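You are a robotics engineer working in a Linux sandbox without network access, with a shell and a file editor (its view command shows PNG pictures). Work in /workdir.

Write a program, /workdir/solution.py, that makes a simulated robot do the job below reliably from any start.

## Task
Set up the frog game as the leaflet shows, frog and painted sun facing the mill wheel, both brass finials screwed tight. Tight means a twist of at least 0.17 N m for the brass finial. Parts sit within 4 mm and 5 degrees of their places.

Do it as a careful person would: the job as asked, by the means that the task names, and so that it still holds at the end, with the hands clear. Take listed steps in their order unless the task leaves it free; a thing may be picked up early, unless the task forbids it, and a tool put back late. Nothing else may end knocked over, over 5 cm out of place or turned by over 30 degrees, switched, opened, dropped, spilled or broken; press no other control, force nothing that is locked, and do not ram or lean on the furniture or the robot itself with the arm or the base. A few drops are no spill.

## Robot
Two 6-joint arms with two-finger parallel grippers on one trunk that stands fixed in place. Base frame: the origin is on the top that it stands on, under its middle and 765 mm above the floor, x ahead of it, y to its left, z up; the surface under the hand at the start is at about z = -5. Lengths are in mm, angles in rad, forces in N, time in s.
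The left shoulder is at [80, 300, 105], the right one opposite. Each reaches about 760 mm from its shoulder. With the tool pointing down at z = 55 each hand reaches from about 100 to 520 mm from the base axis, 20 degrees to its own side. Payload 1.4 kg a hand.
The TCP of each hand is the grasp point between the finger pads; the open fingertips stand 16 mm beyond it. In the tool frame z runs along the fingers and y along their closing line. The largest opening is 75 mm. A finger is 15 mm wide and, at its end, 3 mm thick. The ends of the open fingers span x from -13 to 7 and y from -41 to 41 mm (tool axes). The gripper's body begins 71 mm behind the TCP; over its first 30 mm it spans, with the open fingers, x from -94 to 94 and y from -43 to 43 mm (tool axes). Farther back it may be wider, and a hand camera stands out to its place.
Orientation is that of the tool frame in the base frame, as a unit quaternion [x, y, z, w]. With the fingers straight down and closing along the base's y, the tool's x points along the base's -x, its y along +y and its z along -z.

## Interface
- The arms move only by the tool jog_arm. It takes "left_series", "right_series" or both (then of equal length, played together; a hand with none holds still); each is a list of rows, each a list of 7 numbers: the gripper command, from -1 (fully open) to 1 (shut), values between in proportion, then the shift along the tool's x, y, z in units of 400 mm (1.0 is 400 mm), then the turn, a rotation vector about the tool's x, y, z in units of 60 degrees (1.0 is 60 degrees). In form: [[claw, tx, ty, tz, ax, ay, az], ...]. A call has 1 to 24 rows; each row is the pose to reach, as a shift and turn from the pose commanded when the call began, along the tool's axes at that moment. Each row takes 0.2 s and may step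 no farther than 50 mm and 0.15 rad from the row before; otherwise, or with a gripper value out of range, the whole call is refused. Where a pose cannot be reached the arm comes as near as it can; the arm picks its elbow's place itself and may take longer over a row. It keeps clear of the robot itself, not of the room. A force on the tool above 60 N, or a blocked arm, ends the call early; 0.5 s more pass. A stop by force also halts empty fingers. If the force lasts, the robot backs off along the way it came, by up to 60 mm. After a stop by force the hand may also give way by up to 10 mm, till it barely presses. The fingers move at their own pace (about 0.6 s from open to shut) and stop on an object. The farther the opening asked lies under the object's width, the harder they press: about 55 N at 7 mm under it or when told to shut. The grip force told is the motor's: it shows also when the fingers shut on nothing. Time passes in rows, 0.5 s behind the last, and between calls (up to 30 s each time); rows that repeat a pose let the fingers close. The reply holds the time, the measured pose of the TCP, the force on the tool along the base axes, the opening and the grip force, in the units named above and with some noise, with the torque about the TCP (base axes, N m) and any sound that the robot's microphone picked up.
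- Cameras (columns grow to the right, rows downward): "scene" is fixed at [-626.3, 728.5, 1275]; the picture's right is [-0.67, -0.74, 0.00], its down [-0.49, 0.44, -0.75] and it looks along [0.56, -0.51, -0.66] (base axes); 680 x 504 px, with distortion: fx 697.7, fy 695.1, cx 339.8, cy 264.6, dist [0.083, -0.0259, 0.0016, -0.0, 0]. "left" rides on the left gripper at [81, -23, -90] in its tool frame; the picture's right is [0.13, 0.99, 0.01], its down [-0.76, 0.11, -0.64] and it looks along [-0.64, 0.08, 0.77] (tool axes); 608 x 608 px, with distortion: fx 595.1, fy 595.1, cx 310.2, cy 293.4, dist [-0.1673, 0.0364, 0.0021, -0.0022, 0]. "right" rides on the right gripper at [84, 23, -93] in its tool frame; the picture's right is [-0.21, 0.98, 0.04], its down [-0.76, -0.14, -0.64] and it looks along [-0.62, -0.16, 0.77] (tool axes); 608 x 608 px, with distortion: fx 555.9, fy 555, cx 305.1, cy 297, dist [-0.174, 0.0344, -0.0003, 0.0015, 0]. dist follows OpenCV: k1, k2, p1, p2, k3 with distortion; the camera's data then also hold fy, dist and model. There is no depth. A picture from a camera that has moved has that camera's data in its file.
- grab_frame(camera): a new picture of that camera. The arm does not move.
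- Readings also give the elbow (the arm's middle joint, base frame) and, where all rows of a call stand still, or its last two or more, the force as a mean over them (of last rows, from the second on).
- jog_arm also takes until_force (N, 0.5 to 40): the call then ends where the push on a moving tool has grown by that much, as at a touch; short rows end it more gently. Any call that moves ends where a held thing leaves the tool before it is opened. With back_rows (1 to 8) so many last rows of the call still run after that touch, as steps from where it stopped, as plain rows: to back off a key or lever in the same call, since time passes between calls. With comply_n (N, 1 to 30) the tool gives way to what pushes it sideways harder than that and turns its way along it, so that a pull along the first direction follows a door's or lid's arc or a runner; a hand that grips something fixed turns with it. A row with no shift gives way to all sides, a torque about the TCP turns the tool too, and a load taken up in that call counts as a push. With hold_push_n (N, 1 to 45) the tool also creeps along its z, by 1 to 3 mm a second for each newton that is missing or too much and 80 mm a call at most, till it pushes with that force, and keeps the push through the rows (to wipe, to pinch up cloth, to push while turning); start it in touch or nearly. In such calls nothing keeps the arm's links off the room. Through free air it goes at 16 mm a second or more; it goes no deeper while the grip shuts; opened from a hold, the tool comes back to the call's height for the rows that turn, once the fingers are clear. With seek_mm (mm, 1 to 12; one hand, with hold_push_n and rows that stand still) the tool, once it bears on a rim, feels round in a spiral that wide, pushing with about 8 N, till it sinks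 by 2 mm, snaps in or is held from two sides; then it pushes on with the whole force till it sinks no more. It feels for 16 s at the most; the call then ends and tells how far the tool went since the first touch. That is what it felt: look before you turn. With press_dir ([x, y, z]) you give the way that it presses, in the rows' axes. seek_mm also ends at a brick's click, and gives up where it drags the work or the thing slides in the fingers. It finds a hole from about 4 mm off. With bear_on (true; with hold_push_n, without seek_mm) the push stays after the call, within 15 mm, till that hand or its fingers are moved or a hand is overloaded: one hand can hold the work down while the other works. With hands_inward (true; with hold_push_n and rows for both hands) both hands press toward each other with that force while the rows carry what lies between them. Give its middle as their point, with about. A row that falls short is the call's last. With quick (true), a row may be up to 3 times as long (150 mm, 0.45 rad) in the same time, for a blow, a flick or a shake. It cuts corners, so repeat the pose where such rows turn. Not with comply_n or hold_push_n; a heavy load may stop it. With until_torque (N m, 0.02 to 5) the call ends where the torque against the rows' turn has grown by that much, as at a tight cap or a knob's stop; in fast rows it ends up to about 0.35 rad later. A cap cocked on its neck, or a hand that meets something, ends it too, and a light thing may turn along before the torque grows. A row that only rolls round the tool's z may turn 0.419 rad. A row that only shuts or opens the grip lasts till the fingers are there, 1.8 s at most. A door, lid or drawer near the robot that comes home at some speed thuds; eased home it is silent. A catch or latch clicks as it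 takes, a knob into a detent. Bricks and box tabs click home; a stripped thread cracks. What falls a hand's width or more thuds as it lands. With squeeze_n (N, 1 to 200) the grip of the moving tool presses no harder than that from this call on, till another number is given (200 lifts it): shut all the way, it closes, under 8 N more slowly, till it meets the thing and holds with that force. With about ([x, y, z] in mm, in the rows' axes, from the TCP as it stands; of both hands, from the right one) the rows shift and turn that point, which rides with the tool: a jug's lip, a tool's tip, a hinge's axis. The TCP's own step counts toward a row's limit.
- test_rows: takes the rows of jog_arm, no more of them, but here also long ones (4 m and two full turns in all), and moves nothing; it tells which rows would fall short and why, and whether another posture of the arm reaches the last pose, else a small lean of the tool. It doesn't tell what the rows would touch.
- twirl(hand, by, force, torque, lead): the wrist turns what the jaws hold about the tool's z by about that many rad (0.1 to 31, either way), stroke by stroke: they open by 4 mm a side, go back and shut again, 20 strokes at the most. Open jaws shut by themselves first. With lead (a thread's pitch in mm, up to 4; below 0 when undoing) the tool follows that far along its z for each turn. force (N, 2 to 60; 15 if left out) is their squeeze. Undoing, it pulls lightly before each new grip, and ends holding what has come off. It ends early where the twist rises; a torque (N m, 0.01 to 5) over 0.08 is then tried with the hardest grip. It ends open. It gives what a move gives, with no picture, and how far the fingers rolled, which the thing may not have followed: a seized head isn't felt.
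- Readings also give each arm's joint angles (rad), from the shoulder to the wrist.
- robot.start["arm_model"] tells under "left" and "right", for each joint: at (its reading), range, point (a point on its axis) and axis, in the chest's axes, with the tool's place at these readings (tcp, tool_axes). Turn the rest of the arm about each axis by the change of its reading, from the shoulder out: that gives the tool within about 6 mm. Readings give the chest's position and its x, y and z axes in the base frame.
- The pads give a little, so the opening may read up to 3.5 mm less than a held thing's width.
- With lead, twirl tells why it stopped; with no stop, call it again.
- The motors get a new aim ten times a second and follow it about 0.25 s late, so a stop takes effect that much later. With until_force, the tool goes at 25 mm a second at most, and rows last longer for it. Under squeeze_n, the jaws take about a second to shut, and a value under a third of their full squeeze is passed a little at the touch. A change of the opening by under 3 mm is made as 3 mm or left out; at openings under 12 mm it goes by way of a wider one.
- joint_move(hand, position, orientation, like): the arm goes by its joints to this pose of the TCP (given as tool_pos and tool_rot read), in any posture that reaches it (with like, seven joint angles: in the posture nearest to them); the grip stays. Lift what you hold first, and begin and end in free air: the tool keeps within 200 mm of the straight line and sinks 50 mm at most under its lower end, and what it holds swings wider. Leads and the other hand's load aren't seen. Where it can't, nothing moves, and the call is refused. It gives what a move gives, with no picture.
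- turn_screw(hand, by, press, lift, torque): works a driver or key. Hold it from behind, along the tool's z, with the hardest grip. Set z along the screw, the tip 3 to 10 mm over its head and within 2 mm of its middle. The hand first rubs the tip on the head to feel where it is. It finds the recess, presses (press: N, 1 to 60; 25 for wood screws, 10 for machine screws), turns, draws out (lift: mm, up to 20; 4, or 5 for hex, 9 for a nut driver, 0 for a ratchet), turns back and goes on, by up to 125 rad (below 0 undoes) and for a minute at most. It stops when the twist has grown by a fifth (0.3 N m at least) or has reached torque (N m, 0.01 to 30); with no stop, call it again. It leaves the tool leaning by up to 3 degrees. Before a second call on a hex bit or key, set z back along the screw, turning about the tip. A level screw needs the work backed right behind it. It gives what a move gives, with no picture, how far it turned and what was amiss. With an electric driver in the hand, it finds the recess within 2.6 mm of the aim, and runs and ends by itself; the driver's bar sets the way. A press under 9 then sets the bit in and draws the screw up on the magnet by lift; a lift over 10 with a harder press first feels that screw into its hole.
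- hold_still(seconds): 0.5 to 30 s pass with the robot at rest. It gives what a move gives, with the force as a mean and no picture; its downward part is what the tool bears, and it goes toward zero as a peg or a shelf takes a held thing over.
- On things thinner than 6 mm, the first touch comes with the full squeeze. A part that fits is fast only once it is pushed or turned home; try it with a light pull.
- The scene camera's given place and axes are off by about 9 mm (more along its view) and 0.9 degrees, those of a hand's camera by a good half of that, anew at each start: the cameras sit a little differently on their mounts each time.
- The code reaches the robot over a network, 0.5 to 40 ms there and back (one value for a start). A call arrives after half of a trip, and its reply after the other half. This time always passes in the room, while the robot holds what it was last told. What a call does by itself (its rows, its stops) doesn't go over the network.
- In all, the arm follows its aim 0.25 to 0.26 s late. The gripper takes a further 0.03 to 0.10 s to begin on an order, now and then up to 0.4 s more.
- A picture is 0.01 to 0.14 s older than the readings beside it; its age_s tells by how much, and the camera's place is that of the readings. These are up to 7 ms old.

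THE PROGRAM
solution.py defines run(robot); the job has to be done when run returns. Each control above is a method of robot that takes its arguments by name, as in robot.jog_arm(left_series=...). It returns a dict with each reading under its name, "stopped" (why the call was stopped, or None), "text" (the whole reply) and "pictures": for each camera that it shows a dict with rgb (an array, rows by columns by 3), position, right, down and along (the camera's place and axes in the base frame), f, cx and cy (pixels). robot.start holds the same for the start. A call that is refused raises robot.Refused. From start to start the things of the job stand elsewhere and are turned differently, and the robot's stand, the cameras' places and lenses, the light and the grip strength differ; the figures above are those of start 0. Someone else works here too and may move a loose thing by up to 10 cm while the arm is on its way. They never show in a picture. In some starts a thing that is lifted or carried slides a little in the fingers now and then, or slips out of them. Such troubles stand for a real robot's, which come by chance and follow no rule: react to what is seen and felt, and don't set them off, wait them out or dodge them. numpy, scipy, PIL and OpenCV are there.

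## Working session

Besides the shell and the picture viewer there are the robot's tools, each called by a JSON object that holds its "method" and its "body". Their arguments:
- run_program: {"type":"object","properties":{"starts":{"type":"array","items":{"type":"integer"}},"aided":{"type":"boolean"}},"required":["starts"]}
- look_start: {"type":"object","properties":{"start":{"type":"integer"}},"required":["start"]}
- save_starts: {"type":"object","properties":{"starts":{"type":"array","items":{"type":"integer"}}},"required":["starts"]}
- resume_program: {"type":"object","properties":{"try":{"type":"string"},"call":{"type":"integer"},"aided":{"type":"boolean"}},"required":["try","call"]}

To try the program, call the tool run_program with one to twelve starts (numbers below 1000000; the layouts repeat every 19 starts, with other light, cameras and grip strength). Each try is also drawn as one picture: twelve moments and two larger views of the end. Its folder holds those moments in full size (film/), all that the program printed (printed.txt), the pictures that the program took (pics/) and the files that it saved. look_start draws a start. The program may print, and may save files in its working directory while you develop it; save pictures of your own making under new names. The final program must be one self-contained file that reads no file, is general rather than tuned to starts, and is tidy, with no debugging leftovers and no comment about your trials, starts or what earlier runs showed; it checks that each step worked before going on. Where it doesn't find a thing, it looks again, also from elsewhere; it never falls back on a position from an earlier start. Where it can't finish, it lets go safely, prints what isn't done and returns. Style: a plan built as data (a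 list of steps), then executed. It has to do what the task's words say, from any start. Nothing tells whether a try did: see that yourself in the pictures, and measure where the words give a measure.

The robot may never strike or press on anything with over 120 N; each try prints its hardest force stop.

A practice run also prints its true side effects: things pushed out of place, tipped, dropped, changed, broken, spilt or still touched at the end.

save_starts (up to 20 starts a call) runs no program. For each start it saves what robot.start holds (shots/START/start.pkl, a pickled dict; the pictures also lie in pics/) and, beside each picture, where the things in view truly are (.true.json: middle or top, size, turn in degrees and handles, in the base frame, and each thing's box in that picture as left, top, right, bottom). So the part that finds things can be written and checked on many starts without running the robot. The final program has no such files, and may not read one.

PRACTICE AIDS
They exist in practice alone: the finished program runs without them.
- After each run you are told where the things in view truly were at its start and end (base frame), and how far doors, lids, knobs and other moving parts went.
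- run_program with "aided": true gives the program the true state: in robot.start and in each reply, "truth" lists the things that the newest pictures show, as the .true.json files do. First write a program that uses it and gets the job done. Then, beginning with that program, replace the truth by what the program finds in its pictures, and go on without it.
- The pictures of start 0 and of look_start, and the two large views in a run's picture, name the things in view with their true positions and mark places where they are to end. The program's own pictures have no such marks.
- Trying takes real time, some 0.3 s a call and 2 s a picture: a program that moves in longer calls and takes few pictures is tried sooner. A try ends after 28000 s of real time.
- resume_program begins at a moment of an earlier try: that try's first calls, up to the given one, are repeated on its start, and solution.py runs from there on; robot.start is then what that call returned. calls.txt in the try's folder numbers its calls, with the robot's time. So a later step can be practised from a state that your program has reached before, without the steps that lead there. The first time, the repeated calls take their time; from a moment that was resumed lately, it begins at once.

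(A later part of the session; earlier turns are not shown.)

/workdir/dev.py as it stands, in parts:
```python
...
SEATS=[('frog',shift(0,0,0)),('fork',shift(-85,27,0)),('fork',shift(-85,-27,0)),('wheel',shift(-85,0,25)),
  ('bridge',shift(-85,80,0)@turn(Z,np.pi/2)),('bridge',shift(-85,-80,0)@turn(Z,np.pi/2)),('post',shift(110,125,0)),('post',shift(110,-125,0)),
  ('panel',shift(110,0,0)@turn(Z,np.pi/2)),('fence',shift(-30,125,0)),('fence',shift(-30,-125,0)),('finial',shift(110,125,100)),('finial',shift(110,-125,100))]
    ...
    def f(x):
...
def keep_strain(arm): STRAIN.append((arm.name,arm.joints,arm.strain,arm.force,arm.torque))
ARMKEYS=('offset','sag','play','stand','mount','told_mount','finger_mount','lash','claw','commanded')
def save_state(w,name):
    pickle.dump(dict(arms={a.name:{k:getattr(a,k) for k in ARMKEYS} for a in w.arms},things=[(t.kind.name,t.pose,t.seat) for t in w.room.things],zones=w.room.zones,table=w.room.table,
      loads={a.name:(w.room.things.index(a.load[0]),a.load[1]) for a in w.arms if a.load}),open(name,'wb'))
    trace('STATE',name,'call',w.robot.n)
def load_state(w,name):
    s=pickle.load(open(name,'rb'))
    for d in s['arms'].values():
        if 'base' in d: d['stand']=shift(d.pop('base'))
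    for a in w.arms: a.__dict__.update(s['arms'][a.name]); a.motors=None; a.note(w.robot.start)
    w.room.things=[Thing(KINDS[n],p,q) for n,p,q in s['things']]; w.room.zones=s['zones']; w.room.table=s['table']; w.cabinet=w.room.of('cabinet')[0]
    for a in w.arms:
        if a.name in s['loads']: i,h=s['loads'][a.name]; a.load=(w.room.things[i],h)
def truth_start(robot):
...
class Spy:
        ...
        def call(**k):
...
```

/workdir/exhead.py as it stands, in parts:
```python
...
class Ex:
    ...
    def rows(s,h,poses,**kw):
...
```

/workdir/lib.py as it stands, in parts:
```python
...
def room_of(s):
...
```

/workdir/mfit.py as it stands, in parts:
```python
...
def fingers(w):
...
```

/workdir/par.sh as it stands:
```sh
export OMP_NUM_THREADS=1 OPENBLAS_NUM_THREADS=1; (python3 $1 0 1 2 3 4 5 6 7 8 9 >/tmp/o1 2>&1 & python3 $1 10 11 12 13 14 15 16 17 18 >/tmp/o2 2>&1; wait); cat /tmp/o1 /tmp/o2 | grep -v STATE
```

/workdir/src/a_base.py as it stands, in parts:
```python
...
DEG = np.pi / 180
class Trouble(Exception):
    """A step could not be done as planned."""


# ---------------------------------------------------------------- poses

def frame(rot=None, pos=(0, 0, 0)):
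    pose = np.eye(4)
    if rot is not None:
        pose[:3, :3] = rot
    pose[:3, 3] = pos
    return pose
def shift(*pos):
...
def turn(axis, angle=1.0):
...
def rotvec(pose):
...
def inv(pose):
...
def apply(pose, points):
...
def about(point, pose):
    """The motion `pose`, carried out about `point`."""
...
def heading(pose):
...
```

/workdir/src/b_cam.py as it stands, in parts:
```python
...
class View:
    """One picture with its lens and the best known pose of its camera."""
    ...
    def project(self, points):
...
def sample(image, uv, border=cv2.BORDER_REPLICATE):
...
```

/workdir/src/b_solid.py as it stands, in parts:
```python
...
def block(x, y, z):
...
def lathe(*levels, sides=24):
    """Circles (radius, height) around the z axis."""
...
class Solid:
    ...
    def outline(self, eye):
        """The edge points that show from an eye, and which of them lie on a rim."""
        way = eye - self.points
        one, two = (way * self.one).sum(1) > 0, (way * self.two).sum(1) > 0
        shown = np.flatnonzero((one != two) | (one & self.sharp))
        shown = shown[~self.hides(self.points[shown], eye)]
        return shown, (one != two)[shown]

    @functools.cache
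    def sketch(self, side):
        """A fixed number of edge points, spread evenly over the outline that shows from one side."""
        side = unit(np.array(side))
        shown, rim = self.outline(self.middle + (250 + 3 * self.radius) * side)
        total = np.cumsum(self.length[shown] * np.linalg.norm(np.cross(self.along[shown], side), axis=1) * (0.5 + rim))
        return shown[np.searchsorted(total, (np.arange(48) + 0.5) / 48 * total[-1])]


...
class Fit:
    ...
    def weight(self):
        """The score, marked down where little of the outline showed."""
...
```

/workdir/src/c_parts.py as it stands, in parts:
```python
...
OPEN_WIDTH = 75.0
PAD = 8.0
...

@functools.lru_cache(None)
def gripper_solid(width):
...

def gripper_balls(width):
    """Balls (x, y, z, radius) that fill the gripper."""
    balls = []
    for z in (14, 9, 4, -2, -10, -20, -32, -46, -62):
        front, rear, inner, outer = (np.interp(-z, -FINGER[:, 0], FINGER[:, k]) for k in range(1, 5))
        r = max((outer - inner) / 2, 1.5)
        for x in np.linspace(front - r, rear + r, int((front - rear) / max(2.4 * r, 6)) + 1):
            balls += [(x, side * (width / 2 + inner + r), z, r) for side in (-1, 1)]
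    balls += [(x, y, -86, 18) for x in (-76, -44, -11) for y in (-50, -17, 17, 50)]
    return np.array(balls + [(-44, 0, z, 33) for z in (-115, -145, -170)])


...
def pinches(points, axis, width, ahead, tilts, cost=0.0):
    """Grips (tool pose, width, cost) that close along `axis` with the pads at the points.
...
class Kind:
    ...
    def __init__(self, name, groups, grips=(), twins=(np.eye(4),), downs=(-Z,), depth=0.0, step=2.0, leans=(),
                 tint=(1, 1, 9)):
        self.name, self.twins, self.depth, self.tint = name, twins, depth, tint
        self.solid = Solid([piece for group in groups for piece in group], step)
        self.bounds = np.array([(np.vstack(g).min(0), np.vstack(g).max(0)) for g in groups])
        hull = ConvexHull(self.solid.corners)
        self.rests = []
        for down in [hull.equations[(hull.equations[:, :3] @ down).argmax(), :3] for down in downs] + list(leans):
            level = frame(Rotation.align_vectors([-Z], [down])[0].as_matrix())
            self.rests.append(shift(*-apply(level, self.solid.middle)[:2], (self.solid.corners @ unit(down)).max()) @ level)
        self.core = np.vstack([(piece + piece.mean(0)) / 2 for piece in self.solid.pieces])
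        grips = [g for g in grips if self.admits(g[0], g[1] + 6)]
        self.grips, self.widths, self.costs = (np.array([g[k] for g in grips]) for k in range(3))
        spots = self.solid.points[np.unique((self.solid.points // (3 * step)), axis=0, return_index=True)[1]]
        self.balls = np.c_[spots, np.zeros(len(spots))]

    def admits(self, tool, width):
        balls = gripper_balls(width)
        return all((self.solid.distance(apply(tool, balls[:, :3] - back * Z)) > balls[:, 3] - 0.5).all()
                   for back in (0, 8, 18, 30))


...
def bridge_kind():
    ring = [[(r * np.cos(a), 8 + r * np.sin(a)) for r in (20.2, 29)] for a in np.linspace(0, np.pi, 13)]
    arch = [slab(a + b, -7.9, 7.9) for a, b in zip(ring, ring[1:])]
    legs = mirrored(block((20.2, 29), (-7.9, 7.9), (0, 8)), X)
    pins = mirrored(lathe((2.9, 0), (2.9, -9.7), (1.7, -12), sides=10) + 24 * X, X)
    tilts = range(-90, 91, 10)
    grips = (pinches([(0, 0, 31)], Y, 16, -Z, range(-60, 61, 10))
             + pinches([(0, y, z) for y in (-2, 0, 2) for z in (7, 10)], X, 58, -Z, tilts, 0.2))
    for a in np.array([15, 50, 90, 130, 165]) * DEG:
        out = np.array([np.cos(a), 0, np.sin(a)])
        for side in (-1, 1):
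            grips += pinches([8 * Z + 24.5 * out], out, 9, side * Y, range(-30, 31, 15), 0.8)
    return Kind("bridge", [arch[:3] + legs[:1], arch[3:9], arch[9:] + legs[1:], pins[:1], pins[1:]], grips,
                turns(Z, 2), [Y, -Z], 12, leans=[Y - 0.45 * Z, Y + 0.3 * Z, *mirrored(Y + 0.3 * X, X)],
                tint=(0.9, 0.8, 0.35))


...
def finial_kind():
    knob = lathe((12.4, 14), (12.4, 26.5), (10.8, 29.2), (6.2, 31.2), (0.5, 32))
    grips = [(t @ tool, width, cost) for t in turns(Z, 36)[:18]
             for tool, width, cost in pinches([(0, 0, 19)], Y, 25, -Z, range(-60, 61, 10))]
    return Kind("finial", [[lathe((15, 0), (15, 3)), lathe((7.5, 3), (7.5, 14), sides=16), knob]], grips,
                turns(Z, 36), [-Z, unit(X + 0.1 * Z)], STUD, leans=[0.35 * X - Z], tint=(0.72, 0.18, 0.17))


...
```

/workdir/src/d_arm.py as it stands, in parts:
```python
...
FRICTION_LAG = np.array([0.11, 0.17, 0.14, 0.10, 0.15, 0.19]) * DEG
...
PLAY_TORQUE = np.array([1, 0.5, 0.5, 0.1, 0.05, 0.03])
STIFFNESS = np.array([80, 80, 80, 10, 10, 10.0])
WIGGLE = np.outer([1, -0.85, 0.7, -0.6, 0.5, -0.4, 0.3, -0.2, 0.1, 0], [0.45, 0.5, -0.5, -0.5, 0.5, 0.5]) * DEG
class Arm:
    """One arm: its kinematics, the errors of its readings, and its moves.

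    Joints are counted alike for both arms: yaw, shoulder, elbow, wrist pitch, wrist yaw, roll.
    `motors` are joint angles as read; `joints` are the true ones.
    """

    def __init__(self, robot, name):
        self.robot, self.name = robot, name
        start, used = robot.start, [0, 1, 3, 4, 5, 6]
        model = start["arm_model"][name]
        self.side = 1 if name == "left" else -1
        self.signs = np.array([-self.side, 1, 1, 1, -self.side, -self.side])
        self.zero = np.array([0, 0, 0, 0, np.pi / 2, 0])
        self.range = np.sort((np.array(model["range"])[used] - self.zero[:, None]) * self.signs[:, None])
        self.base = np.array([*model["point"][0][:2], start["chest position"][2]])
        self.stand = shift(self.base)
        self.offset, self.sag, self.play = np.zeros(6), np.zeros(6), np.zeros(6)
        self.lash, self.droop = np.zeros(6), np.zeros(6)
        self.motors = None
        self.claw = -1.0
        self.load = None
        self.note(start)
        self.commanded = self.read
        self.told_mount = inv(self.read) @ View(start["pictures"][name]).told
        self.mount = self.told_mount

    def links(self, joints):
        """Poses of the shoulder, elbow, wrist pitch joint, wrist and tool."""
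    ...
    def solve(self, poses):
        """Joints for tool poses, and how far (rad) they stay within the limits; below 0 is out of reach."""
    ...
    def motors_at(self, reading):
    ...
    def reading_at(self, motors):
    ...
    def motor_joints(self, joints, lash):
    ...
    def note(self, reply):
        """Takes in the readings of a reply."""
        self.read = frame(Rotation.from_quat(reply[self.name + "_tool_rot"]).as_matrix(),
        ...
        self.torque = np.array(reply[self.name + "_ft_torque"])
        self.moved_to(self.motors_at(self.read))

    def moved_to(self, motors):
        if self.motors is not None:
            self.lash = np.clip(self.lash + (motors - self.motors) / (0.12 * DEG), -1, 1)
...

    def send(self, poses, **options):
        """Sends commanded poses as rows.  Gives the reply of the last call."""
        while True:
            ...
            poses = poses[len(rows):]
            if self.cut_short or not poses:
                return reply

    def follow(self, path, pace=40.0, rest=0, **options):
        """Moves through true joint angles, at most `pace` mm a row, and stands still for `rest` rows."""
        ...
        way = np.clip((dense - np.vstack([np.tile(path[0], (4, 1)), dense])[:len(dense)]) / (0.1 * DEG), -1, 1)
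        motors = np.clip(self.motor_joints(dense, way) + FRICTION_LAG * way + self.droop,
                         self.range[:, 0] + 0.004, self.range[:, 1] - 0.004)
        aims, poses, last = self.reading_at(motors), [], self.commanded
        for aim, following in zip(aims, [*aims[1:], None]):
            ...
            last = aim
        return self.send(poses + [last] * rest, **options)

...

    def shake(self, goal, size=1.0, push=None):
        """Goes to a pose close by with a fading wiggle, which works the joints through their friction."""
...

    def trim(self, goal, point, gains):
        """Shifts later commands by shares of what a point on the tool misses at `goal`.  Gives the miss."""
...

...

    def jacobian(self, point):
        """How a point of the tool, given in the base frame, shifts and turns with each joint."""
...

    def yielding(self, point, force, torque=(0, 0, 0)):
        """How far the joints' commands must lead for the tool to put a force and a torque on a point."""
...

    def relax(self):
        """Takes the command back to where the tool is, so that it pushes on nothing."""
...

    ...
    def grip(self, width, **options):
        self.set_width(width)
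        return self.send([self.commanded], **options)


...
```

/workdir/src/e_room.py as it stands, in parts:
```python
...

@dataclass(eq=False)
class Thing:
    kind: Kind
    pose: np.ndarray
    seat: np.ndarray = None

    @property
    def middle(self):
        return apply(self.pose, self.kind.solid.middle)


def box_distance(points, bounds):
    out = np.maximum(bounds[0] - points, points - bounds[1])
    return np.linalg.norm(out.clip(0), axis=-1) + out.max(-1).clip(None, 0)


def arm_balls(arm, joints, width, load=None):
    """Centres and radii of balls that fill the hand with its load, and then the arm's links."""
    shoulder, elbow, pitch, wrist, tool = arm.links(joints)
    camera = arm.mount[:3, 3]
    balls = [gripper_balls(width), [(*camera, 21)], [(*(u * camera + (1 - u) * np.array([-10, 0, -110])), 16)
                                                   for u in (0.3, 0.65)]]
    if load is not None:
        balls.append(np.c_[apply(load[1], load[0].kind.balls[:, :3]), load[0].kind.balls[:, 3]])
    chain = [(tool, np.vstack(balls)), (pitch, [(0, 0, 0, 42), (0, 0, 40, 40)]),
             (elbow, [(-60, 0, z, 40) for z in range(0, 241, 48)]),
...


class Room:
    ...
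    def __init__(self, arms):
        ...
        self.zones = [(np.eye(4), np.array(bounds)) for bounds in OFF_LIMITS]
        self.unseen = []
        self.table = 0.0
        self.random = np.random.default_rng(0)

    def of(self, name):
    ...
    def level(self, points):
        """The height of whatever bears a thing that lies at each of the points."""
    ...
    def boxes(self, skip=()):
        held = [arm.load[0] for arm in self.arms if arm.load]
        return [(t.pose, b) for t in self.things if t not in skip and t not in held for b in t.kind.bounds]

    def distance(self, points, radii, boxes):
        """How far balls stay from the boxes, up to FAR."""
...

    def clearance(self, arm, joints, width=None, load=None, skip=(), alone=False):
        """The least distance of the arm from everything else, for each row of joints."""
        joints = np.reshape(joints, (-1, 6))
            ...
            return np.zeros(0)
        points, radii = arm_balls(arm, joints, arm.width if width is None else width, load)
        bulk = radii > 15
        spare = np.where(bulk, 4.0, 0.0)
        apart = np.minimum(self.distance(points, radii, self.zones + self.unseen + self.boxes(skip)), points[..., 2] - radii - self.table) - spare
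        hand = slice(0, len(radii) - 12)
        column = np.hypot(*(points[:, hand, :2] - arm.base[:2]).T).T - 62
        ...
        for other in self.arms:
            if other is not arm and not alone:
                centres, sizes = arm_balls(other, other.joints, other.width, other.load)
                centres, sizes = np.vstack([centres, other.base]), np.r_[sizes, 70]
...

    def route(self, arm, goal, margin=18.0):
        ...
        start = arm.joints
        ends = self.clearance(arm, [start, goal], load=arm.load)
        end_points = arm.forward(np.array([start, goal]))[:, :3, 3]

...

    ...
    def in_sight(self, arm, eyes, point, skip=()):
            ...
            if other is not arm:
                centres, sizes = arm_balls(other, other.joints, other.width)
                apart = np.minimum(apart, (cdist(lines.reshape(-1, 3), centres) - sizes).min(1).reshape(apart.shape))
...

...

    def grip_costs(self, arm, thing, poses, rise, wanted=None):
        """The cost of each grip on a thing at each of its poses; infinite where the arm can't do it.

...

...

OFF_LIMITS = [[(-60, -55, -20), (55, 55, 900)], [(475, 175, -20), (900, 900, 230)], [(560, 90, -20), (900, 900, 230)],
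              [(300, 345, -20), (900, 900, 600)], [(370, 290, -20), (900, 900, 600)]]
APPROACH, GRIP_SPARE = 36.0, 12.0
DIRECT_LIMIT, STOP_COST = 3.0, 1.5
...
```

View /workdir/v/a.png

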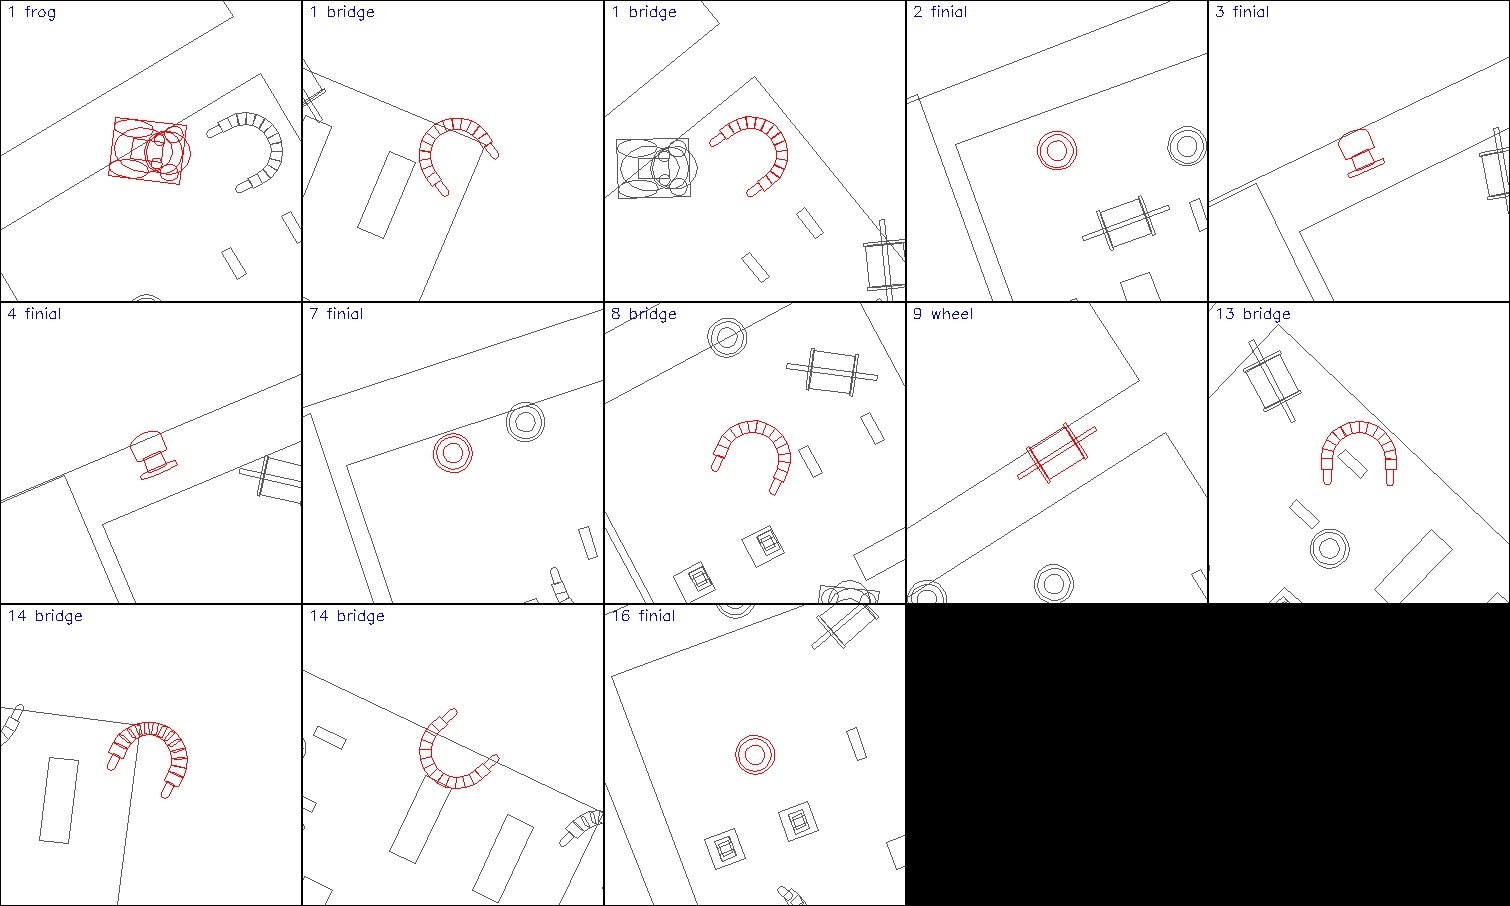

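```bash
cd /workdir; df -h . | tail -1; du -sh runs; ls runs/026_start0 runs/026_start0/pics | head -30 | tr '\n' ' '; ls runs/026_start0/pics | wc -l; ls runs/032_start5/pics | wc -l;  ls runs/032_start5/pics | head -8; sed -n 1,56p src/b_cam.py; sed -n 219,260p src/b_cam.py; grep -n "def draw" -A12 mfit.py; cat ex7.py | tail -12
```

```text
/dev/vda        252G  3.8G   78G   5% /
1.6G	runs
runs/026_start0: calls.txt film film.png log.txt pics printed.txt s5.pkl s5b.pkl s6.pkl solution.py views.pkl  runs/026_start0/pics: 334_right.json 334_right.png 336_right.json 336_right.png 339_right.json 339_right.png 344_right.json 344_right.png 350_right.json 350_right.png 352_left.json 352_left.png 355_left.json 355_left.png 360_right.json 360_right.png 150
116
000_left.json
000_left.png
000_right.json
000_right.png
000_scene.json
000_scene.png
009_right.json
009_right.png

# ---------------------------------------------------------------- pictures

SLANTS, MAP_BORDER = 12, 52


class View:
    """One picture with its lens and the best known pose of its camera."""

    def __init__(self, picture, arm=None):
        self.rgb = np.asarray(picture["rgb"])
        self.size = np.array(self.rgb.shape[1::-1])
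        self.focal = np.array([picture["f"], picture.get("fy", picture["f"])])
        self.centre = np.array([picture["cx"], picture["cy"]])
        self.dist = np.array(picture.get("dist", np.zeros(5)), float)
        axes = np.array([picture["right"], picture["down"], picture["along"]]).T
        self.told = frame(Rotation.from_matrix(axes).as_matrix(), picture["position"])
        self.pose = self.told
        self.arm = arm
        self.joints = self.lash = None
        self.width = 75.0
        self.on_cabinet = None
        self.screens = []
        self.cache = {}

    @property
    def image(self):
        if "image" not in self.cache:
            self.cache["image"] = cv2.GaussianBlur(self.rgb.astype(np.float32) / 255, (0, 0), 0.8)
        return self.cache["image"]

    @property
    def tones(self):
        """Brightness and two hues, on scales on which light and shade count little."""
        if "tones" not in self.cache:
            mix = np.array([[0.33, 0.33, 0.33], [0.7, -0.7, 0], [0.35, 0.35, -0.7]], np.float32)
            self.cache["tones"] = np.log(self.image + 0.12) @ mix.T
        return self.cache["tones"]

    @property
    def grain(self):
        """The slope of the tones that noise alone gives."""
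        if "grain" not in self.cache:
            steps = np.linalg.norm(self.tones[::4, 2:] - self.tones[::4, :-2], axis=2) / 2
            self.cache["grain"] = 0.004 + float(np.median(steps))
        return self.cache["grain"]

    def open_map(self, screens=()):
        """0 where a gripper or one of the (solid, pose, margin) in `screens` fills the picture, else 1."""
        uv = np.stack(np.meshgrid(*[np.arange(3, n, 6) for n in self.size]), -1)
        eye = self.pose[:3, 3]
        points, clear = eye + 900 * self.rays(uv), np.ones(uv.shape[:2], np.float32)
        for solid, pose, margin in [*self.screens, *screens]:
            clear.flat[solid.hides(apply(inv(pose), points), apply(inv(pose), eye), margin)] = 0
        return cv2.resize(cv2.erode(clear, np.ones((3, 3))), self.size)

def green_patch(view, level):
    """The middle of the green patch that is most like the cabinet's top, or None."""
    grid = np.stack(np.meshgrid(np.arange(100, 700, 4.0), np.arange(-600, 300, 4.0), [level]), -1)[:, :, 0]
    r, g, b = np.moveaxis(sample(view.image, view.project(grid), cv2.BORDER_CONSTANT), -1, 0)
    green = np.clip((g - np.maximum(r, b)) / (g + 0.05) / 0.06, 0, 1)
    share = cv2.GaussianBlur(cv2.blur(green, (64, 71), borderType=cv2.BORDER_CONSTANT), (0, 0), 3)
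    return grid.reshape(-1, 3)[share.argmax()] if share.max() > 0.1 else None


def guess_cabinet(view, seen, span=230):
    """Poses of the cabinet that fit the dark score holes, given only a rough pose `seen`."""
    ticks = np.arange(-span, span, 1.0)
    local = apply(seen, np.stack([*np.meshgrid(ticks, ticks), np.zeros((len(ticks),) * 2)], -1))
    uv = view.pixels(local)
    uv[local[..., 2] < 40] = -9
    flat = np.log(sample(view.image[..., 1], uv, cv2.BORDER_CONSTANT) + 0.06)
    soft = cv2.GaussianBlur(flat, (0, 0), 3)
    around = np.sort([np.roll(soft, (int(25 * np.sin(a)), int(25 * np.cos(a))), (0, 1))
                      for a in np.arange(12) * np.pi / 6], 0)
    dark = around[2] - cv2.GaussianBlur(flat, (0, 0), 5)
    spots = np.argwhere((dark == cv2.dilate(dark, np.ones((31, 31)))) & (dark > 0.2))
    spots = spots[np.argsort(-dark[tuple(spots.T)])[:12]]
    holes = spots[:, 1] - span + 1j * (spots[:, 0] - span)
    model = np.array([x + 1j * y for x, y in RINGS])
    matches = set()
    for (i, j), (a, b) in itertools.product(itertools.combinations(range(len(holes)), 2),
                                            itertools.permutations(range(len(model)), 2)):
        ratio = (holes[i] - holes[j]) / (model[a] - model[b])
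        if abs(np.log(ratio)) < 0.4:
            apart = np.abs((ratio * (model - model[a]) + holes[i])[:, None] - holes)
            matches.add(tuple((m, apart[m].argmin()) for m in range(len(model)) if apart[m].min() < 18))
    guesses = []
    for match in sorted(matches, key=lambda m: (-len(m), m))[:8]:
        points = np.array([(*RINGS[m], 0) for m, _ in match])
        target = np.array([uv[tuple(spots[h])] for _, h in match])

        def misses(v):
            return np.r_[(view.pixels(apply(seen @ twist(v), points)) - target).ravel() / 2, v[:3] / 60, v[3:] / 0.1]

        guesses.append(seen @ twist(least_squares(misses, np.zeros(6)).x))
    return guesses

2:def draw(v,solid,pose,rad,size=300,slip=(0,0),screens=(),c=None,col=(0,255,0)):
3-    im,f=crop(v,apply(pose,solid.middle) if c is None else c,rad,size)
4-    idx,uv,n,w=shown_edges(v,solid,pose,[*screens,*v.screens])
5-    for p in f(uv+slip): cv2.circle(im,tuple((p*8).astype(int)),4,col,-1,cv2.LINE_AA,3)
6-    return im
7-def bundle(build,p0,sig,groups,reaches=(10,8,6,4,3,3,2,2,2),wobble=.6,step=1.5,verbose=True):
8-    """groups: list of dict(views,pose,doubt,screens). fits shape params + poses + slips"""
9-    names=list(p0); p=np.array([p0[k] for k in names],float); pz=p.copy(); sg=np.array([sig.get(k,sig['*']) for k in names]); P=len(p)
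10-    B=lambda p:build(type('P',(),dict(zip(names,p))))
11-    for g in groups: g['free']=np.zeros(6); g['slips']=np.zeros((len(g['views']),2)); g['p0']=g['pose']
12-    N=P+sum(6+2*len(g['views']) for g in groups)
13-    for reach in reaches:
14-        S=Solid(B(p),step); dC=np.stack([(np.vstack(B(p+e*sg*1e-3))-S.corners)/1e-3 for e in np.eye(P)],-1)
        width=R.width
        for k in range(3):
            held=w.enter(R,P); w.lower(R,P,held)
            if k<2: w.line(R,shift(0,0,40)@P@inv(held),6)
        C=R.commanded; q=R.motors_at(C)
        for j in range(6):
            for s in (1,-1):
                R.send([R.reading_at(q+s*np.eye(6)[j]*[1.2,1.2,1.2,3,3,3][j]*DEG)]); rec.append((j,R.motors_at(R.commanded)-R.motors,R.jacobian(R.tool[:3,3])@np.r_[R.force/1000,R.torque]*[1,1,1,1,1,1]))
                trace('kp',j,rec[-1][1]/DEG,rec[-1][2])
        R.send([C]); w.lower(R,P,held)
        w.let_go(R,width); th.seat=seat; th.pose=P
    w.stand_by(L); w.stand_by(R); save_state(w,'s1.pkl'); pickle.dump(rec,open('rec.pkl','wb'))
```

```bash
cd /workdir; cp -r src src_ctx5; python3 - <<'E'
import re
p='src/d_arm.py'; s=open(p).read()
s=s.replace("""        self.load = None
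        self.note(start)""","""        self.load, self.held, self.burden = None, np.eye(4), 0.0
        self.note(start)""")
s=s.replace("""    `motors` are joint angles as read; `joints` are the true ones.
""","""    `motors` are joint angles as read; `joints` are the true ones.  `load` is the thing in the
    fingers, `held` its pose on the tool and `burden` its weight.
""")
s=s.replace("""        motors = np.clip(self.motor_joints(dense, way) + FRICTION_LAG * way + self.droop,
                         self.range[:, 0] + 0.004, self.range[:, 1] - 0.004)
        aims, poses, last = self.reading_at(motors), [], self.commanded""","""        aims, poses, last = self.commands(dense, way, FRICTION_LAG * way, push), [], self.commanded""")
s=s.replace("def follow(self, path, pace=40.0, rest=0, **options):","def follow(self, path, pace=40.0, rest=0, push=0.0):")
s=s.replace("return self.send(poses + [last] * rest, **options)","self.send(poses + [last] * rest)")
s=s.replace('''    def send(self, poses, **options):
        """Sends commanded poses as rows.  Gives the reply of the last call."""''','''    def yielding(self, joints, force):
        """How far the joints' commands must lead for the middle of the load to be pushed with a force."""
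        shoulder, elbow, pitch, wrist, tool = self.links(joints)
        point = tool @ self.held @ [*(self.load.kind.solid.middle if self.load else (0, 0, 0)), 1]
        hinges = [(self.stand, 2), (shoulder, 1), (elbow, 1), (pitch, 1), (wrist, 0), (wrist, 2)]
        return np.stack([np.cross(f[..., :3, k], (point - f[..., 3])[..., :3]) @ force for f, k in hinges], -1) / STIFFNESS

    def commands(self, joints, lash, lead, push):
        """The poses to command for true joints, so that the load is borne and pushed with a force."""
        motors = self.motor_joints(joints, lash) + self.yielding(joints, self.burden * Z + push) + self.droop + lead
        return self.reading_at(np.clip(motors, self.range[:, 0] + 0.004, self.range[:, 1] - 0.004))

    def send(self, poses, **options):
        """Sends commanded poses as rows."""''')
s=s.replace("""            if self.cut_short or not poses:
                return reply
""","""            if self.load and self.claw == 1 and self.width < 2:
                raise Lost(self.load, "has slipped out of the fingers")
            if self.cut_short or not poses:
                return
""")
a=s.index("    def shake("); b=s.index("    def trim(")
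s=s[:a]+'''    def shake(self, goal, size=1.0, push=0.0):
        """Goes to a pose close by with a fading wiggle, which works the joints through their friction."""
        self.send(list(self.commands(self.solve(goal)[0], 0, size * WIGGLE, push)))

    def weigh(self):
        """Learns the load's weight from how far it draws the joints from their commands."""
        self.shake(self.tool)
        per_newton = self.yielding(self.joints, Z)
        self.burden = max(0, (self.motors_at(self.commanded) - self.motors) @ per_newton / (per_newton @ per_newton))

'''+s[b:]
a=s.index("    def jacobian("); b=s.index("    def relax(")
s=s[:a]+s[b:]
s=s.replace("""        self.droop = np.zeros(6)
        self.send([self.read])""","""        self.droop, self.burden = np.zeros(6), 0.0
        self.send([self.read])""")
s=s.replace("        return self.send([self.commanded], **options)","        self.send([self.commanded], **options)")
s=s.replace("STIFFNESS = np.array([80, 80, 80, 10, 10, 10.0])","STIFFNESS = np.array([80, 80, 80, 10, 10, 10]) * 1000.0")
s=s.replace("""        self.moved_to(self.motors_at(self.read))
""","""        self.moved_to(self.motors_at(self.read))
        if self.load:
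            self.load.pose = self.tool @ self.held
""")
open(p,'w').write(s)

p='src/a_base.py'; s=open(p).read()
s=s.replace('''    """A step could not be done as planned."""
''','''    """A step could not be done as planned."""


class Lost(Trouble):
    """A part is not where it was thought to be."""

    def __init__(self, thing, why):
        super().__init__(f"the {thing.kind.name} {why}")
        self.thing = thing
''')
open(p,'w').write(s)

p='src/c_parts.py'; s=open(p).read()
s=s.replace("""        grips = [g for g in grips if self.admits(g[0], g[1] + 6)]
        self.grips, self.widths, self.costs = (np.array([g[k] for g in grips]) for k in range(3))
""","""        grips = [g for g in grips if self.admits(g[0], g[1] + 6)]
        self.grips, self.widths, self.costs = (np.array([g[k] for g in grips]) for k in range(3))
""")
s=s.replace("""        balls = gripper_balls(width)
        return all((self.solid.distance(apply(tool, balls[:, :3] - back * Z)) > balls[:, 3] - 0.5).all()
                   for back in (0, 8, 18, 30))""",'''        """Whether the gripper, this far open, can come to a pose along its fingers."""
        balls = gripper_balls(width)
        centres = apply(tool, balls[:, :3] - block([0], [0], (0, 8, 18, 30))[:, None])
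        near = np.linalg.norm(centres - self.solid.middle, axis=2) < self.solid.radius + balls[:, 3]
        return (self.solid.distance(centres[near]) > balls[near.nonzero()[1], 3] - 0.5).all()''')
s=s.replace("def gripper_balls(width):","@functools.cache\ndef gripper_balls(width):").replace("@functools.lru_cache(None)","@functools.cache")
s=s.replace("pinches([(0, 0, 19)], Y, 25, -Z, range(-60, 61, 10))","pinches([(0, 0, 20)], Y, 25, -Z, range(-130, 131, 10))")
s=s.replace("tilts = range(-90, 91, 10)\n    grips = (pinches([(0, 0, 31)]","tilts = range(-130, 131, 10)\n    grips = (pinches([(0, 0, 31)]")
s=s.replace("pinches([8 * Z + 24.5 * out], out, 9, side * Y, range(-30, 31, 15), 0.8)","pinches([8 * Z + 24.5 * out - 1.5 * side * Y], out, 9, side * Y, range(-40, 41, 10), 0.8)")
s=s.replace("np.array([15, 50, 90, 130, 165]) * DEG","np.arange(15, 166, 25) * DEG")
open(p,'w').write(s)

p='src/e_room.py'; s=open(p).read()
s=s.replace("def arm_balls(arm, joints, width, load=None):","def arm_balls(arm, joints, width, laden):")
s=s.replace("""    if load is not None:
        balls.append(np.c_[apply(load[1], load[0].kind.balls[:, :3]), load[0].kind.balls[:, 3]])""","""    if laden and arm.load:
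        balls.append(np.c_[apply(arm.held, arm.load.kind.balls[:, :3]), arm.load.kind.balls[:, 3]])""")
s=s.replace("held = [arm.load[0] for arm in self.arms if arm.load]","held = [arm.load for arm in self.arms]")
s=s.replace('''    def clearance(self, arm, joints, width=None, load=None, skip=(), alone=False):
        """The least distance of the arm from everything else, for each row of joints."""''','''    def clearance(self, arm, joints, width=None, skip=()):
        """The least distance of the arm from everything else, for each row of joints.

        With a width, it is that of the empty hand opened so far, with the other arm out of the way.
        """''')
s=s.replace("arm_balls(arm, joints, arm.width if width is None else width, load)","arm_balls(arm, joints, round(width or arm.width), width is None)")
s=s.replace("""        spare = np.where(bulk, 4.0, 0.0)
        apart = np.minimum(self.distance(points, radii, self.zones + self.unseen + self.boxes(skip)), points[..., 2] - radii - self.table) - spare
""","""        apart = np.minimum(self.distance(points, radii, self.boxes(skip)), points[..., 2] - radii - self.table)
        apart[:, radii > 0] = apart[:, radii > 0].clip(None, self.distance(points[:, radii > 0], radii[radii > 0], self.zones))
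        apart -= 4 * bulk
""")
s=s.replace("if other is not arm and not alone:","if other is not arm and width is None:")
s=s.replace("arm_balls(other, other.joints, other.width, other.load)","arm_balls(other, other.joints, round(other.width), True)")
s=s.replace("arm_balls(other, other.joints, other.width)","arm_balls(other, other.joints, round(other.width), False)")
s=s.replace(", load=arm.load)",")")
s=s.replace("        self.unseen = []\n","")
a=s.index("    def grip_costs("); b=s.index("OFF_LIMITS = ")
s=s[:a]+'''    def hand_costs(self, arm, thing, tools, opening, wanted):
        """The cost of bringing the hand through several poses (the first axis); infinite where it can't be done."""
        costs, opening = np.full(wanted.shape, np.inf), np.broadcast_to(opening, wanted.shape)[wanted]
        joints, room = arm.solve(np.array(tools)[:, wanted])
        room = room.min(0)
        own = np.where(room > 0.04, 0.06 / room.clip(0.02), np.inf)
        for width, stage in itertools.product(np.unique(opening), joints):
            left = np.isfinite(own) & (opening == width)
            clear = self.clearance(arm, stage[left], min(width, OPEN_WIDTH), [thing])
            own[left] += np.where(clear > -2, 0.7 / (1 + clear.clip(0)) ** 1.3 - 1.5 * clear.clip(None, 0), np.inf)
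        costs[wanted] = own
        return costs

    def grip_costs(self, arm, thing, poses, above, wanted=True, pick=PICKS[0]):
        """The cost of each grip on a thing at each of some poses.

        The hand must be able to come and go along its fingers, and to hold the thing at the poses `above` that one.
        """
        kind, poses = thing.kind, np.reshape(poses, (-1, 1, 4, 4))
        tools = poses @ kind.grips @ pick.skew
        stages = [tools @ shift(0, 0, -back) for back in (0, APPROACH / 2, APPROACH)]
        stages += [shift(0, 0, a) @ tools if np.isscalar(a) else poses @ a @ kind.grips for a in above]
        return self.hand_costs(arm, thing, stages, kind.widths + pick.spare, wanted & (tools[..., 2, 2] < -0.1))

    def pick_costs(self, arm, thing, shunned):
        """The cost of each grip on a thing where it lies, and the best way to take that grip."""
        kind, costs = thing.kind, []
        for pick in PICKS:
            wanted = np.min(costs, 0) > pick.cost + 0.3 if costs else True
            costs.append(self.grip_costs(arm, thing, thing.pose, [kind.rise], wanted, pick)[0] + pick.cost)
            for k in np.flatnonzero(np.isfinite(costs[-1])):
                if not kind.admits(kind.grips[k] @ pick.skew, min(kind.widths[k] + pick.spare, OPEN_WIDTH) - 3):
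                    costs[-1][k] = np.inf
        unlucky = sum(2 * np.exp(-(np.linalg.norm(rotvec(inv(tool) @ thing.pose @ kind.grips), axis=1) / 0.3) ** 2)
                      for tool in shunned)
        return np.min(costs, 0) + kind.costs + unlucky, np.argmin(costs, 0)

    def free_spots(self, arm, thing):
        """A few places in easy reach where a thing can be set down for a new grip."""
        spots = np.array([arm.base + r * np.array([np.cos(a), np.sin(a), 0])
                          for r in range(210, 400, 30) for a in np.arange(-90, 50, 6) * DEG])
        levels = self.level(spots[:, None] + block((-55, 55), (-55, 55), [0]))
        spots[:, 2] = levels.max(1)
        clear = self.distance(spots + 45 * Z, 45.0, self.zones + [(p, b) for p, b in self.boxes([thing]) if b[0, 2] != -8])
        clear = np.minimum(clear, self.distance(spots, 45.0, [(p, b) for p, b in self.boxes([thing]) if b[0, 2] != -8]))
        chosen = []
        for k in np.argsort(-clear.clip(None, 30) + np.abs(np.linalg.norm(spots - arm.base, axis=1) - 280) / 10):
            if clear[k] > 0 and np.ptp(levels[k]) < 1 and all(np.linalg.norm(spots[k] - s) > 90 for s in chosen):
                chosen.append(spots[k])
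        return chosen[:3]

    def next_move(self, arm, thing, goals, above, shunned=()):
        """The grip to take now, and the pose to bring the thing to: a goal, or a stop for a new grip."""
        kind = thing.kind
        now, picks = self.pick_costs(arm, thing, shunned)
        if not np.isfinite(now).any():
            raise Trouble(f"the {kind.name} can't be gripped where it is")
        last = self.grip_costs(arm, thing, goals, above)
        poses, total = goals, now + last
        if total.min() > DIRECT_LIMIT:
            ups = [(rest @ twin, (rest @ twin)[2, :3]) for rest in kind.rests[:kind.stable] for twin in kind.twins]
            same = max(ups, key=lambda u: u[1] @ thing.pose[2, :3])[0]
            rests = [kind.rests[0]] + [same] * int(same[2, :3] @ kind.rests[0][2, :3] < 0.99)
            stops = np.reshape([shift(spot) @ turn(Z, yaw * DEG) @ rest for spot in self.free_spots(arm, thing)
                                for yaw in range(0, 360, 20) for rest in rests], (-1, 4, 4))
            costs = self.grip_costs(arm, thing, stops, [20])
            onward = STOP_COST + (costs + last.min(0) + kind.costs).min(1)
            further = STOP_COST + (costs + (costs + onward[:, None]).min(0, initial=np.inf) + kind.costs).min(1)
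            poses = np.concatenate([goals, stops])
            total = np.vstack([total, now + costs + np.minimum(onward, further)[:, None]])
        if not np.isfinite(total.min()):
            raise Trouble(f"no grip brings the {kind.name} to its place")
        pose, grip = np.unravel_index(total.argmin(), total.shape)
        return Move(kind.grips[grip], kind.widths[grip], PICKS[picks[grip]], poses[pose], pose < len(goals), total.min())


'''+s[b:]
s=s.replace('''def box_distance(''','''@dataclass
class Pick:
    """A way to take a grip: the fingers come askew, so that the thing turns as they shut, and with room to spare."""
    skew: np.ndarray
    spare: int
    cost: float


@dataclass
class Move:
    """A grip on a thing, and the pose to bring it to, which is its seat if the move is final."""
    grip: np.ndarray
    width: int
    pick: Pick
    pose: np.ndarray
    final: bool
    cost: float


PICKS = [Pick(np.eye(4), 12, 0), Pick(np.eye(4), 7, 0.5)] + sorted(
    (Pick(about(PAD * Z, turn([x, 0, z], 10 * DEG)), 14 + 3 * (abs(x) + abs(z)), 0.7 * (x * x + z * z) ** 0.7)
     for x in range(-2, 3) for z in range(-2, 3) if 0 < abs(x) + abs(z) < 4), key=lambda pick: pick.cost)


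def box_distance(''',1)
s=s.replace("APPROACH, GRIP_SPARE = 36.0, 12.0","APPROACH = 36.0")
open(p,'w').write(s)
p='src/c_parts.py'; s=open(p).read()
s=s.replace("""        self.name, self.twins, self.depth, self.tint = name, twins, depth, tint
""","""        self.name, self.twins, self.depth, self.tint = name, twins, depth, tint
        self.stable, self.rise = len(downs), min(depth, 30) + 8
""")
open(p,'w').write(s)
p='dev.py'; s=open(p).read()
s=s.replace("ARMKEYS=('offset'","ARMKEYS=('held','burden','droop','offset'")
s=s.replace("loads={a.name:(w.room.things.index(a.load[0]),a.load[1]) for a in w.arms if a.load}","loads={a.name:(w.room.things.index(a.load),a.held) for a in w.arms if a.load}")
s=s.replace("a.load=(w.room.things[i],h)","a.load,a.held=w.room.things[i],h")
open(p,'w').write(s)
E
cat > t8.py <<'E'
from lib import *
for s in map(int,sys.argv[1:]):
    w=room_of(s); room=w.room; R=w.right; cab=w.cabinet.pose; out=[]; t0=time.time()
    for name,seat in SEATS:
        c=[t for t in room.of(name) if t.seat is None]
        if not c: continue
        th=c[0]; K=th.kind; goals=np.array([cab@seat@t for t in K.twins]); txt=name[:3]+'%d:'%np.linalg.norm(th.middle[:2]-R.base[:2]); hop=0
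        try:
            for hop in range(4*(name!='panel')):
                m=room.next_move(R,th,goals,[K.rise])
                a=np.arccos(-(th.pose@m.grip)[2,2])/DEG; b=np.arccos(-(m.pose@m.grip)[2,2])/DEG
                txt+='[%d %.0f/%.0f %s%.1f]'%(m.width,a,b,'p%.1f '%m.pick.cost if m.pick.cost else '',m.cost); th.pose=m.pose
                if m.final: break
        except Trouble as e: txt+='XX'+('pick' if 'where' in str(e) else 'goal')
        th.pose=goals[0]; th.seat=seat
        if name!='panel' and (hop or 'XX' in txt or m.cost>3): out.append(txt)
    print(s,' '.join(out),'%.0fs'%(time.time()-t0))
E
sh par.sh t8.py
```

```text
0 fro228:[44 1/0 2.5][44 10/10 0.6] bri324:[9 6/10 4.5][58 40/50 1.5] bri386:[9 11/10 4.7][58 40/50 1.6] 6s
1 bri388:[9 10/10 4.6][58 40/50 1.5] bri533:[9 21/20 5.0][58 40/50 1.6] 5s
2 fro343:[44 1/0 2.8][44 20/20 0.7] bri436:[9 12/10 4.6][58 40/50 1.5] fin509:XXgoal 7s
3 fro216:[44 10/10 2.6][44 10/10 0.6] bri350:[9 20/20 4.8][58 40/50 1.6] fin511:[25 19/14 4.5][25 36/60 1.2] 9s
4 fro188:[44 0/0 p1.8 3.5] bri371:[9 10/10 8.5][58 30/60 5.4] fin482:[25 17/14 6.1][25 26/70 1.3] 7s
5 bri393:[58 41/40 4.4][58 40/50 1.6] 5s
6 bri447:[58 30/60 p1.1 4.4] bri381:[9 12/0 4.5][58 40/50 1.5] 5s
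7 bri409:[58 40/40 4.3][58 40/50 1.5] bri375:[58 41/40 4.3][58 40/50 1.5] fin499:[25 50/50 p0.7 3.2] 7s
8 fro335:[44 3/0 2.7][44 20/20 0.7] bri365:[58 29/70 p0.7 3.4] bri456:[9 20/20 4.8][58 40/50 1.5] 5s
9 fro219:[54 1/40 3.6][44 10/10 0.6] whe603:[36 31/33 p0.7 4.4][31 7/20 0.6] 5s
10  4s
11 bri287:[58 40/40 4.4][58 40/50 1.6] 4s
12 fro557:[44 30/30 3.3][44 10/10 0.6] 4s
13 bri502:[9 20/20 4.8][58 40/50 1.5] 4s
14 bri369:[9 23/10 5.2][58 20/70 2.2] bri419:XXgoal 5s
15 bri501:[58 21/20 4.6][58 40/50 1.6] 5s
16  3s
17 bri486:[9 21/20 4.7][58 40/50 1.6] 5s
18 fro581:[44 30/30 3.8][44 10/10 0.7] bri350:[58 30/60 p1.1 3.4] bri384:[9 0/0 4.5][58 40/50 1.5] 6s
```

```bash
cd /workdir; cat > t33.py <<'E'
from lib import *
for s in range(19):
    w=room_of(s); room=w.room; R=w.right; cab=w.cabinet.pose
    print(s,(cab[:2,3]-R.base[:2]).round(),'%.0f'%(heading(cab)/DEG),[(p-R.base).round().astype(int).tolist() for p in room.free_spots(R,room.of('bridge')[0])],end=' ')
    for name,seat in SEATS:
        c=[t for t in room.of(name) if t.seat is None]
        if not c: continue
        th=c[0]; K=th.kind; goals=np.array([cab@seat@t for t in K.twins[:4]])
        if name in('bridge','finial','fork'):
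            c=room.grip_costs(R,th,goals,[K.rise]); G=goals[:,None]@K.grips; p=np.arccos(-G[...,2,2])/DEG
            if name=='bridge': c=np.where(K.widths==58,c,np.inf)
            ok=c<1.2; print(name[:3],'%.0f-%.0f'%(p[ok].min(),p[ok].max()) if ok.any() else '%.1f'%c.min(),end=' ')
        th.pose=goals[0]; th.seat=seat
    print()
E
python3 t33.py
```

```text
0 [363. 120.] 4 [[28, -269, -107], [156, 141, -107], [75, -352, -107]] for 0-70 for 0-70 bri 0-70 bri 0-70 fin 40-80 fin 30-80 
1 [377.  56.] -7 [[28, -269, -104], [161, 178, -104], [75, -352, -104]] for 0-70 for 0-70 bri 0-70 bri 0-60 fin 40-80 fin 30-80 
2 [424.  89.] 4 [[28, -269, -109], [120, -208, -109], [219, 98, -109]] for 0-70 for 0-70 bri 10-70 bri 0-70 fin 50-80 fin 40-80 
3 [343. -35.] -6 [[0, -270, -108], [0, -390, -108]] for 0-60 for 0-60 bri 0-70 bri 0-70 fin 30-80 fin 30-80 
4 [329. -15.] -7 [] for 0-60 for 0-60 bri 0-70 bri 0-60 fin 30-80 fin 30-80 
5 [383.  84.] -3 [[28, -269, -106], [181, 201, -106], [182, 105, -106]] for 0-70 for 0-70 bri 0-60 bri 0-60 fin 40-80 fin 30-80 
6 [371.  18.] 0 [[28, -269, -107], [0, -360, -107], [182, 105, -107]] for 0-70 for 0-70 bri 0-70 bri 0-70 fin 40-80 fin 30-80 
7 [399. 123.] 6 [[28, -269, -108], [181, 201, -108], [120, -208, -108]] for 0-70 for 0-70 bri 0-70 bri 0-70 fin 50-80 fin 40-80 
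8 [409.  68.] 2 [[28, -269, -110], [201, 181, -110], [105, -182, -110]] for 0-70 for 0-70 bri 10-70 bri 0-70 fin 40-80 fin 40-80 
9 [395. -10.] -2 [[28, -269, -115], [192, 85, -115], [75, -352, -115]] for 0-70 for 0-70 bri 0-70 bri 0-70 fin 40-80 fin 40-80 
10 [349.  47.] -4 [[0, -270, -107], [141, 156, -107], [0, -390, -107]] for 0-70 for 0-70 bri 0-60 bri 0-60 fin 30-80 fin 30-80 
11 [366.  92.] 2 [[28, -269, -111], [161, 178, -111], [75, -352, -111]] for 0-70 for 0-70 bri 0-70 bri 0-60 fin 40-80 fin 30-80 
12 [370.  37.] 3 [[28, -269, -107], [75, -352, -107], [170, 123, -107]] for 0-70 for 0-70 bri 0-60 bri 0-60 fin 40-80 fin 30-80 
13 [379.  35.] 2 [[28, -269, -114], [170, 123, -114], [75, -352, -114]] for 0-70 for 0-70 bri 0-70 bri 0-70 fin 40-80 fin 30-80 
14 [302. -46.] -11 [] for 0-40 for 0-40 bri 0-70 bri 0-50 fin 30-80 fin 30-80 
15 [376. -15.] -0 [[0, -270, -113], [65, -200, -113], [170, 123, -113]] for 0-70 for 0-70 bri 0-70 bri 0-70 fin 30-80 fin 40-80 
16 [394. 130.] 4 [[28, -269, -115], [181, 201, -115], [105, -182, -115]] for 0-70 for 0-70 bri 0-70 bri 0-70 fin 50-80 fin 40-80 
17 [372.  16.] -3 [[28, -269, -111], [161, 178, -111], [0, -360, -111]] for 0-70 for 0-70 bri 0-70 bri 0-70 fin 40-80 fin 30-80 
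18 [401.  56.] 6 [[28, -269, -105], [120, -208, -105], [170, 123, -105]] for 0-70 for 0-70 bri 0-60 bri 0-60 fin 40-80 fin 40-80 
```

```bash
cd /workdir; python3 - <<'E'
p='src/e_room.py'; s=open(p).read()
a=s.index("    def free_spots("); b=s.index("    def next_move(")
s=s[:a]+'''    def free_spots(self, arm, thing):
        """A few places in easy reach where a thing can be set down for a new grip."""
        cabinet, radius = self.of("cabinet")[0].pose, thing.kind.solid.radius
        spots = self.spots(arm, 20.0)
        spots = spots[(np.abs(apply(inv(cabinet), spots)[:, 1]) < 400) & (spots[:, 2] < self.table + 30)]
        flat = np.ptp(self.level(spots[:, None] + lathe((radius, 0), sides=12)), axis=1) < 1
        upright = [(pose, b) for pose, b in self.boxes([thing]) if apply(pose, block(*b.T))[:, 2].max() > self.table + 12]
        clear = self.distance(spots + 10 * Z, radius, self.zones + upright)
        costs = np.abs(np.linalg.norm(spots[:, :2] - arm.base[:2], axis=1) - 290) / 5 - clear.clip(None, 30)
        chosen = []
        for k in np.argsort(costs):
            if clear[k] > 3 and flat[k] and all(np.linalg.norm(spots[k] - s) > 90 for s in chosen):
                chosen.append(spots[k])
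        return chosen[:4]

'''+s[b:]
s=s.replace("0.7 * (x * x + z * z) ** 0.7","1.2 * (x * x + z * z) ** 0.6")
open(p,'w').write(s)
p='src/c_parts.py'; s=open(p).read()
s=s.replace("pinches([(0, 0, 20)], Y, 25, -Z, range(-130, 131, 10))","pinches([(0, 0, 21)], Y, 25, -Z, [-46, -43, 43, 46, *range(-130, 131, 10)])")
open(p,'w').write(s)
E
cat > t34.py <<'E'
from lib import *
for s in (0,14):
    w=room_of(s); v=View(w.robot.start['pictures']['scene']); cab=w.cabinet.pose
    xs=np.arange(500,-600,-2.5); ys=np.arange(800,-800,-2.5); g=np.stack([*np.meshgrid(xs,ys,indexing='ij'),np.full((len(xs),len(ys)),-62.)],-1)
    im=sample(v.rgb[...,::-1].copy(),v.project(apply(cab,g)),cv2.BORDER_CONSTANT).astype(np.uint8)
    im[::40]=255; im[:,::40]=255
    globals()['im%d'%s]=im
cv2.imwrite('v/a.png',np.hstack([im0,im14]))
E
python3 t34.py; sh par.sh t8.py
```

```text
0 fro228:[44 1/0 2.5][44 10/10 0.6] bri324:[9 6/10 4.5][58 40/50 1.5] bri386:[9 11/10 4.7][58 40/50 1.6] 7s
1 bri388:[9 10/10 4.6][58 40/50 1.5] bri533:[9 21/20 4.9][58 40/50 1.6] 6s
2 fro343:[44 1/0 2.7][44 20/20 0.7] bri436:[9 12/10 4.5][58 40/50 1.5] 5s
3 fro216:[44 10/10 2.6][44 10/10 0.6] bri350:[9 20/20 4.8][58 40/50 1.6] fin511:[25 19/14 4.4][25 36/60 1.1] 11s
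4 fro188:[44 0/0 2.6][44 10/10 0.7] bri371:[9 10/10 4.8][58 40/50 1.7] fin482:[25 27/24 6.9][25 36/60 1.2] 11s
5 bri393:[58 41/40 4.3][58 40/50 1.5] 5s
6 fro204:[44 19/19 2.7][44 49/10 0.6] bri447:[58 30/30 4.5][58 40/50 1.5] bri381:[9 12/0 4.5][58 40/50 1.5] 7s
7 bri409:[58 40/40 4.4][58 40/50 1.5] bri375:[58 41/40 4.3][58 40/50 1.6] 5s
8 fro335:[44 3/0 2.7][44 20/20 0.7] bri365:[58 29/70 p1.2 3.9] bri456:[9 20/20 4.7][58 40/50 1.5] 5s
9 fro219:[54 1/40 3.6][44 10/10 0.6] whe603:[36 31/33 p1.2 4.9][31 7/20 0.6] 5s
10  4s
11 bri287:[58 40/40 4.4][58 40/50 1.6] 5s
12 fro557:[44 30/30 3.3][44 10/10 0.6] 5s
13 bri502:[9 20/20 4.8][58 40/50 1.5] 5s
14 bri369:[9 7/10 4.7][58 40/50 1.7] bri419:[58 40/40 8.4][58 40/50 5.5] 7s
15 bri501:[58 21/20 4.5][58 40/50 1.5] 5s
16 whe537:[31 16/22 p1.2 3.1] 4s
17 bri486:[9 11/10 4.7][58 40/50 1.6] 5s
18 fro581:[44 30/30 3.8][44 10/10 0.7] bri350:[58 30/60 p1.8 4.1] bri384:[9 0/0 4.5][58 40/50 1.5] 6s
```

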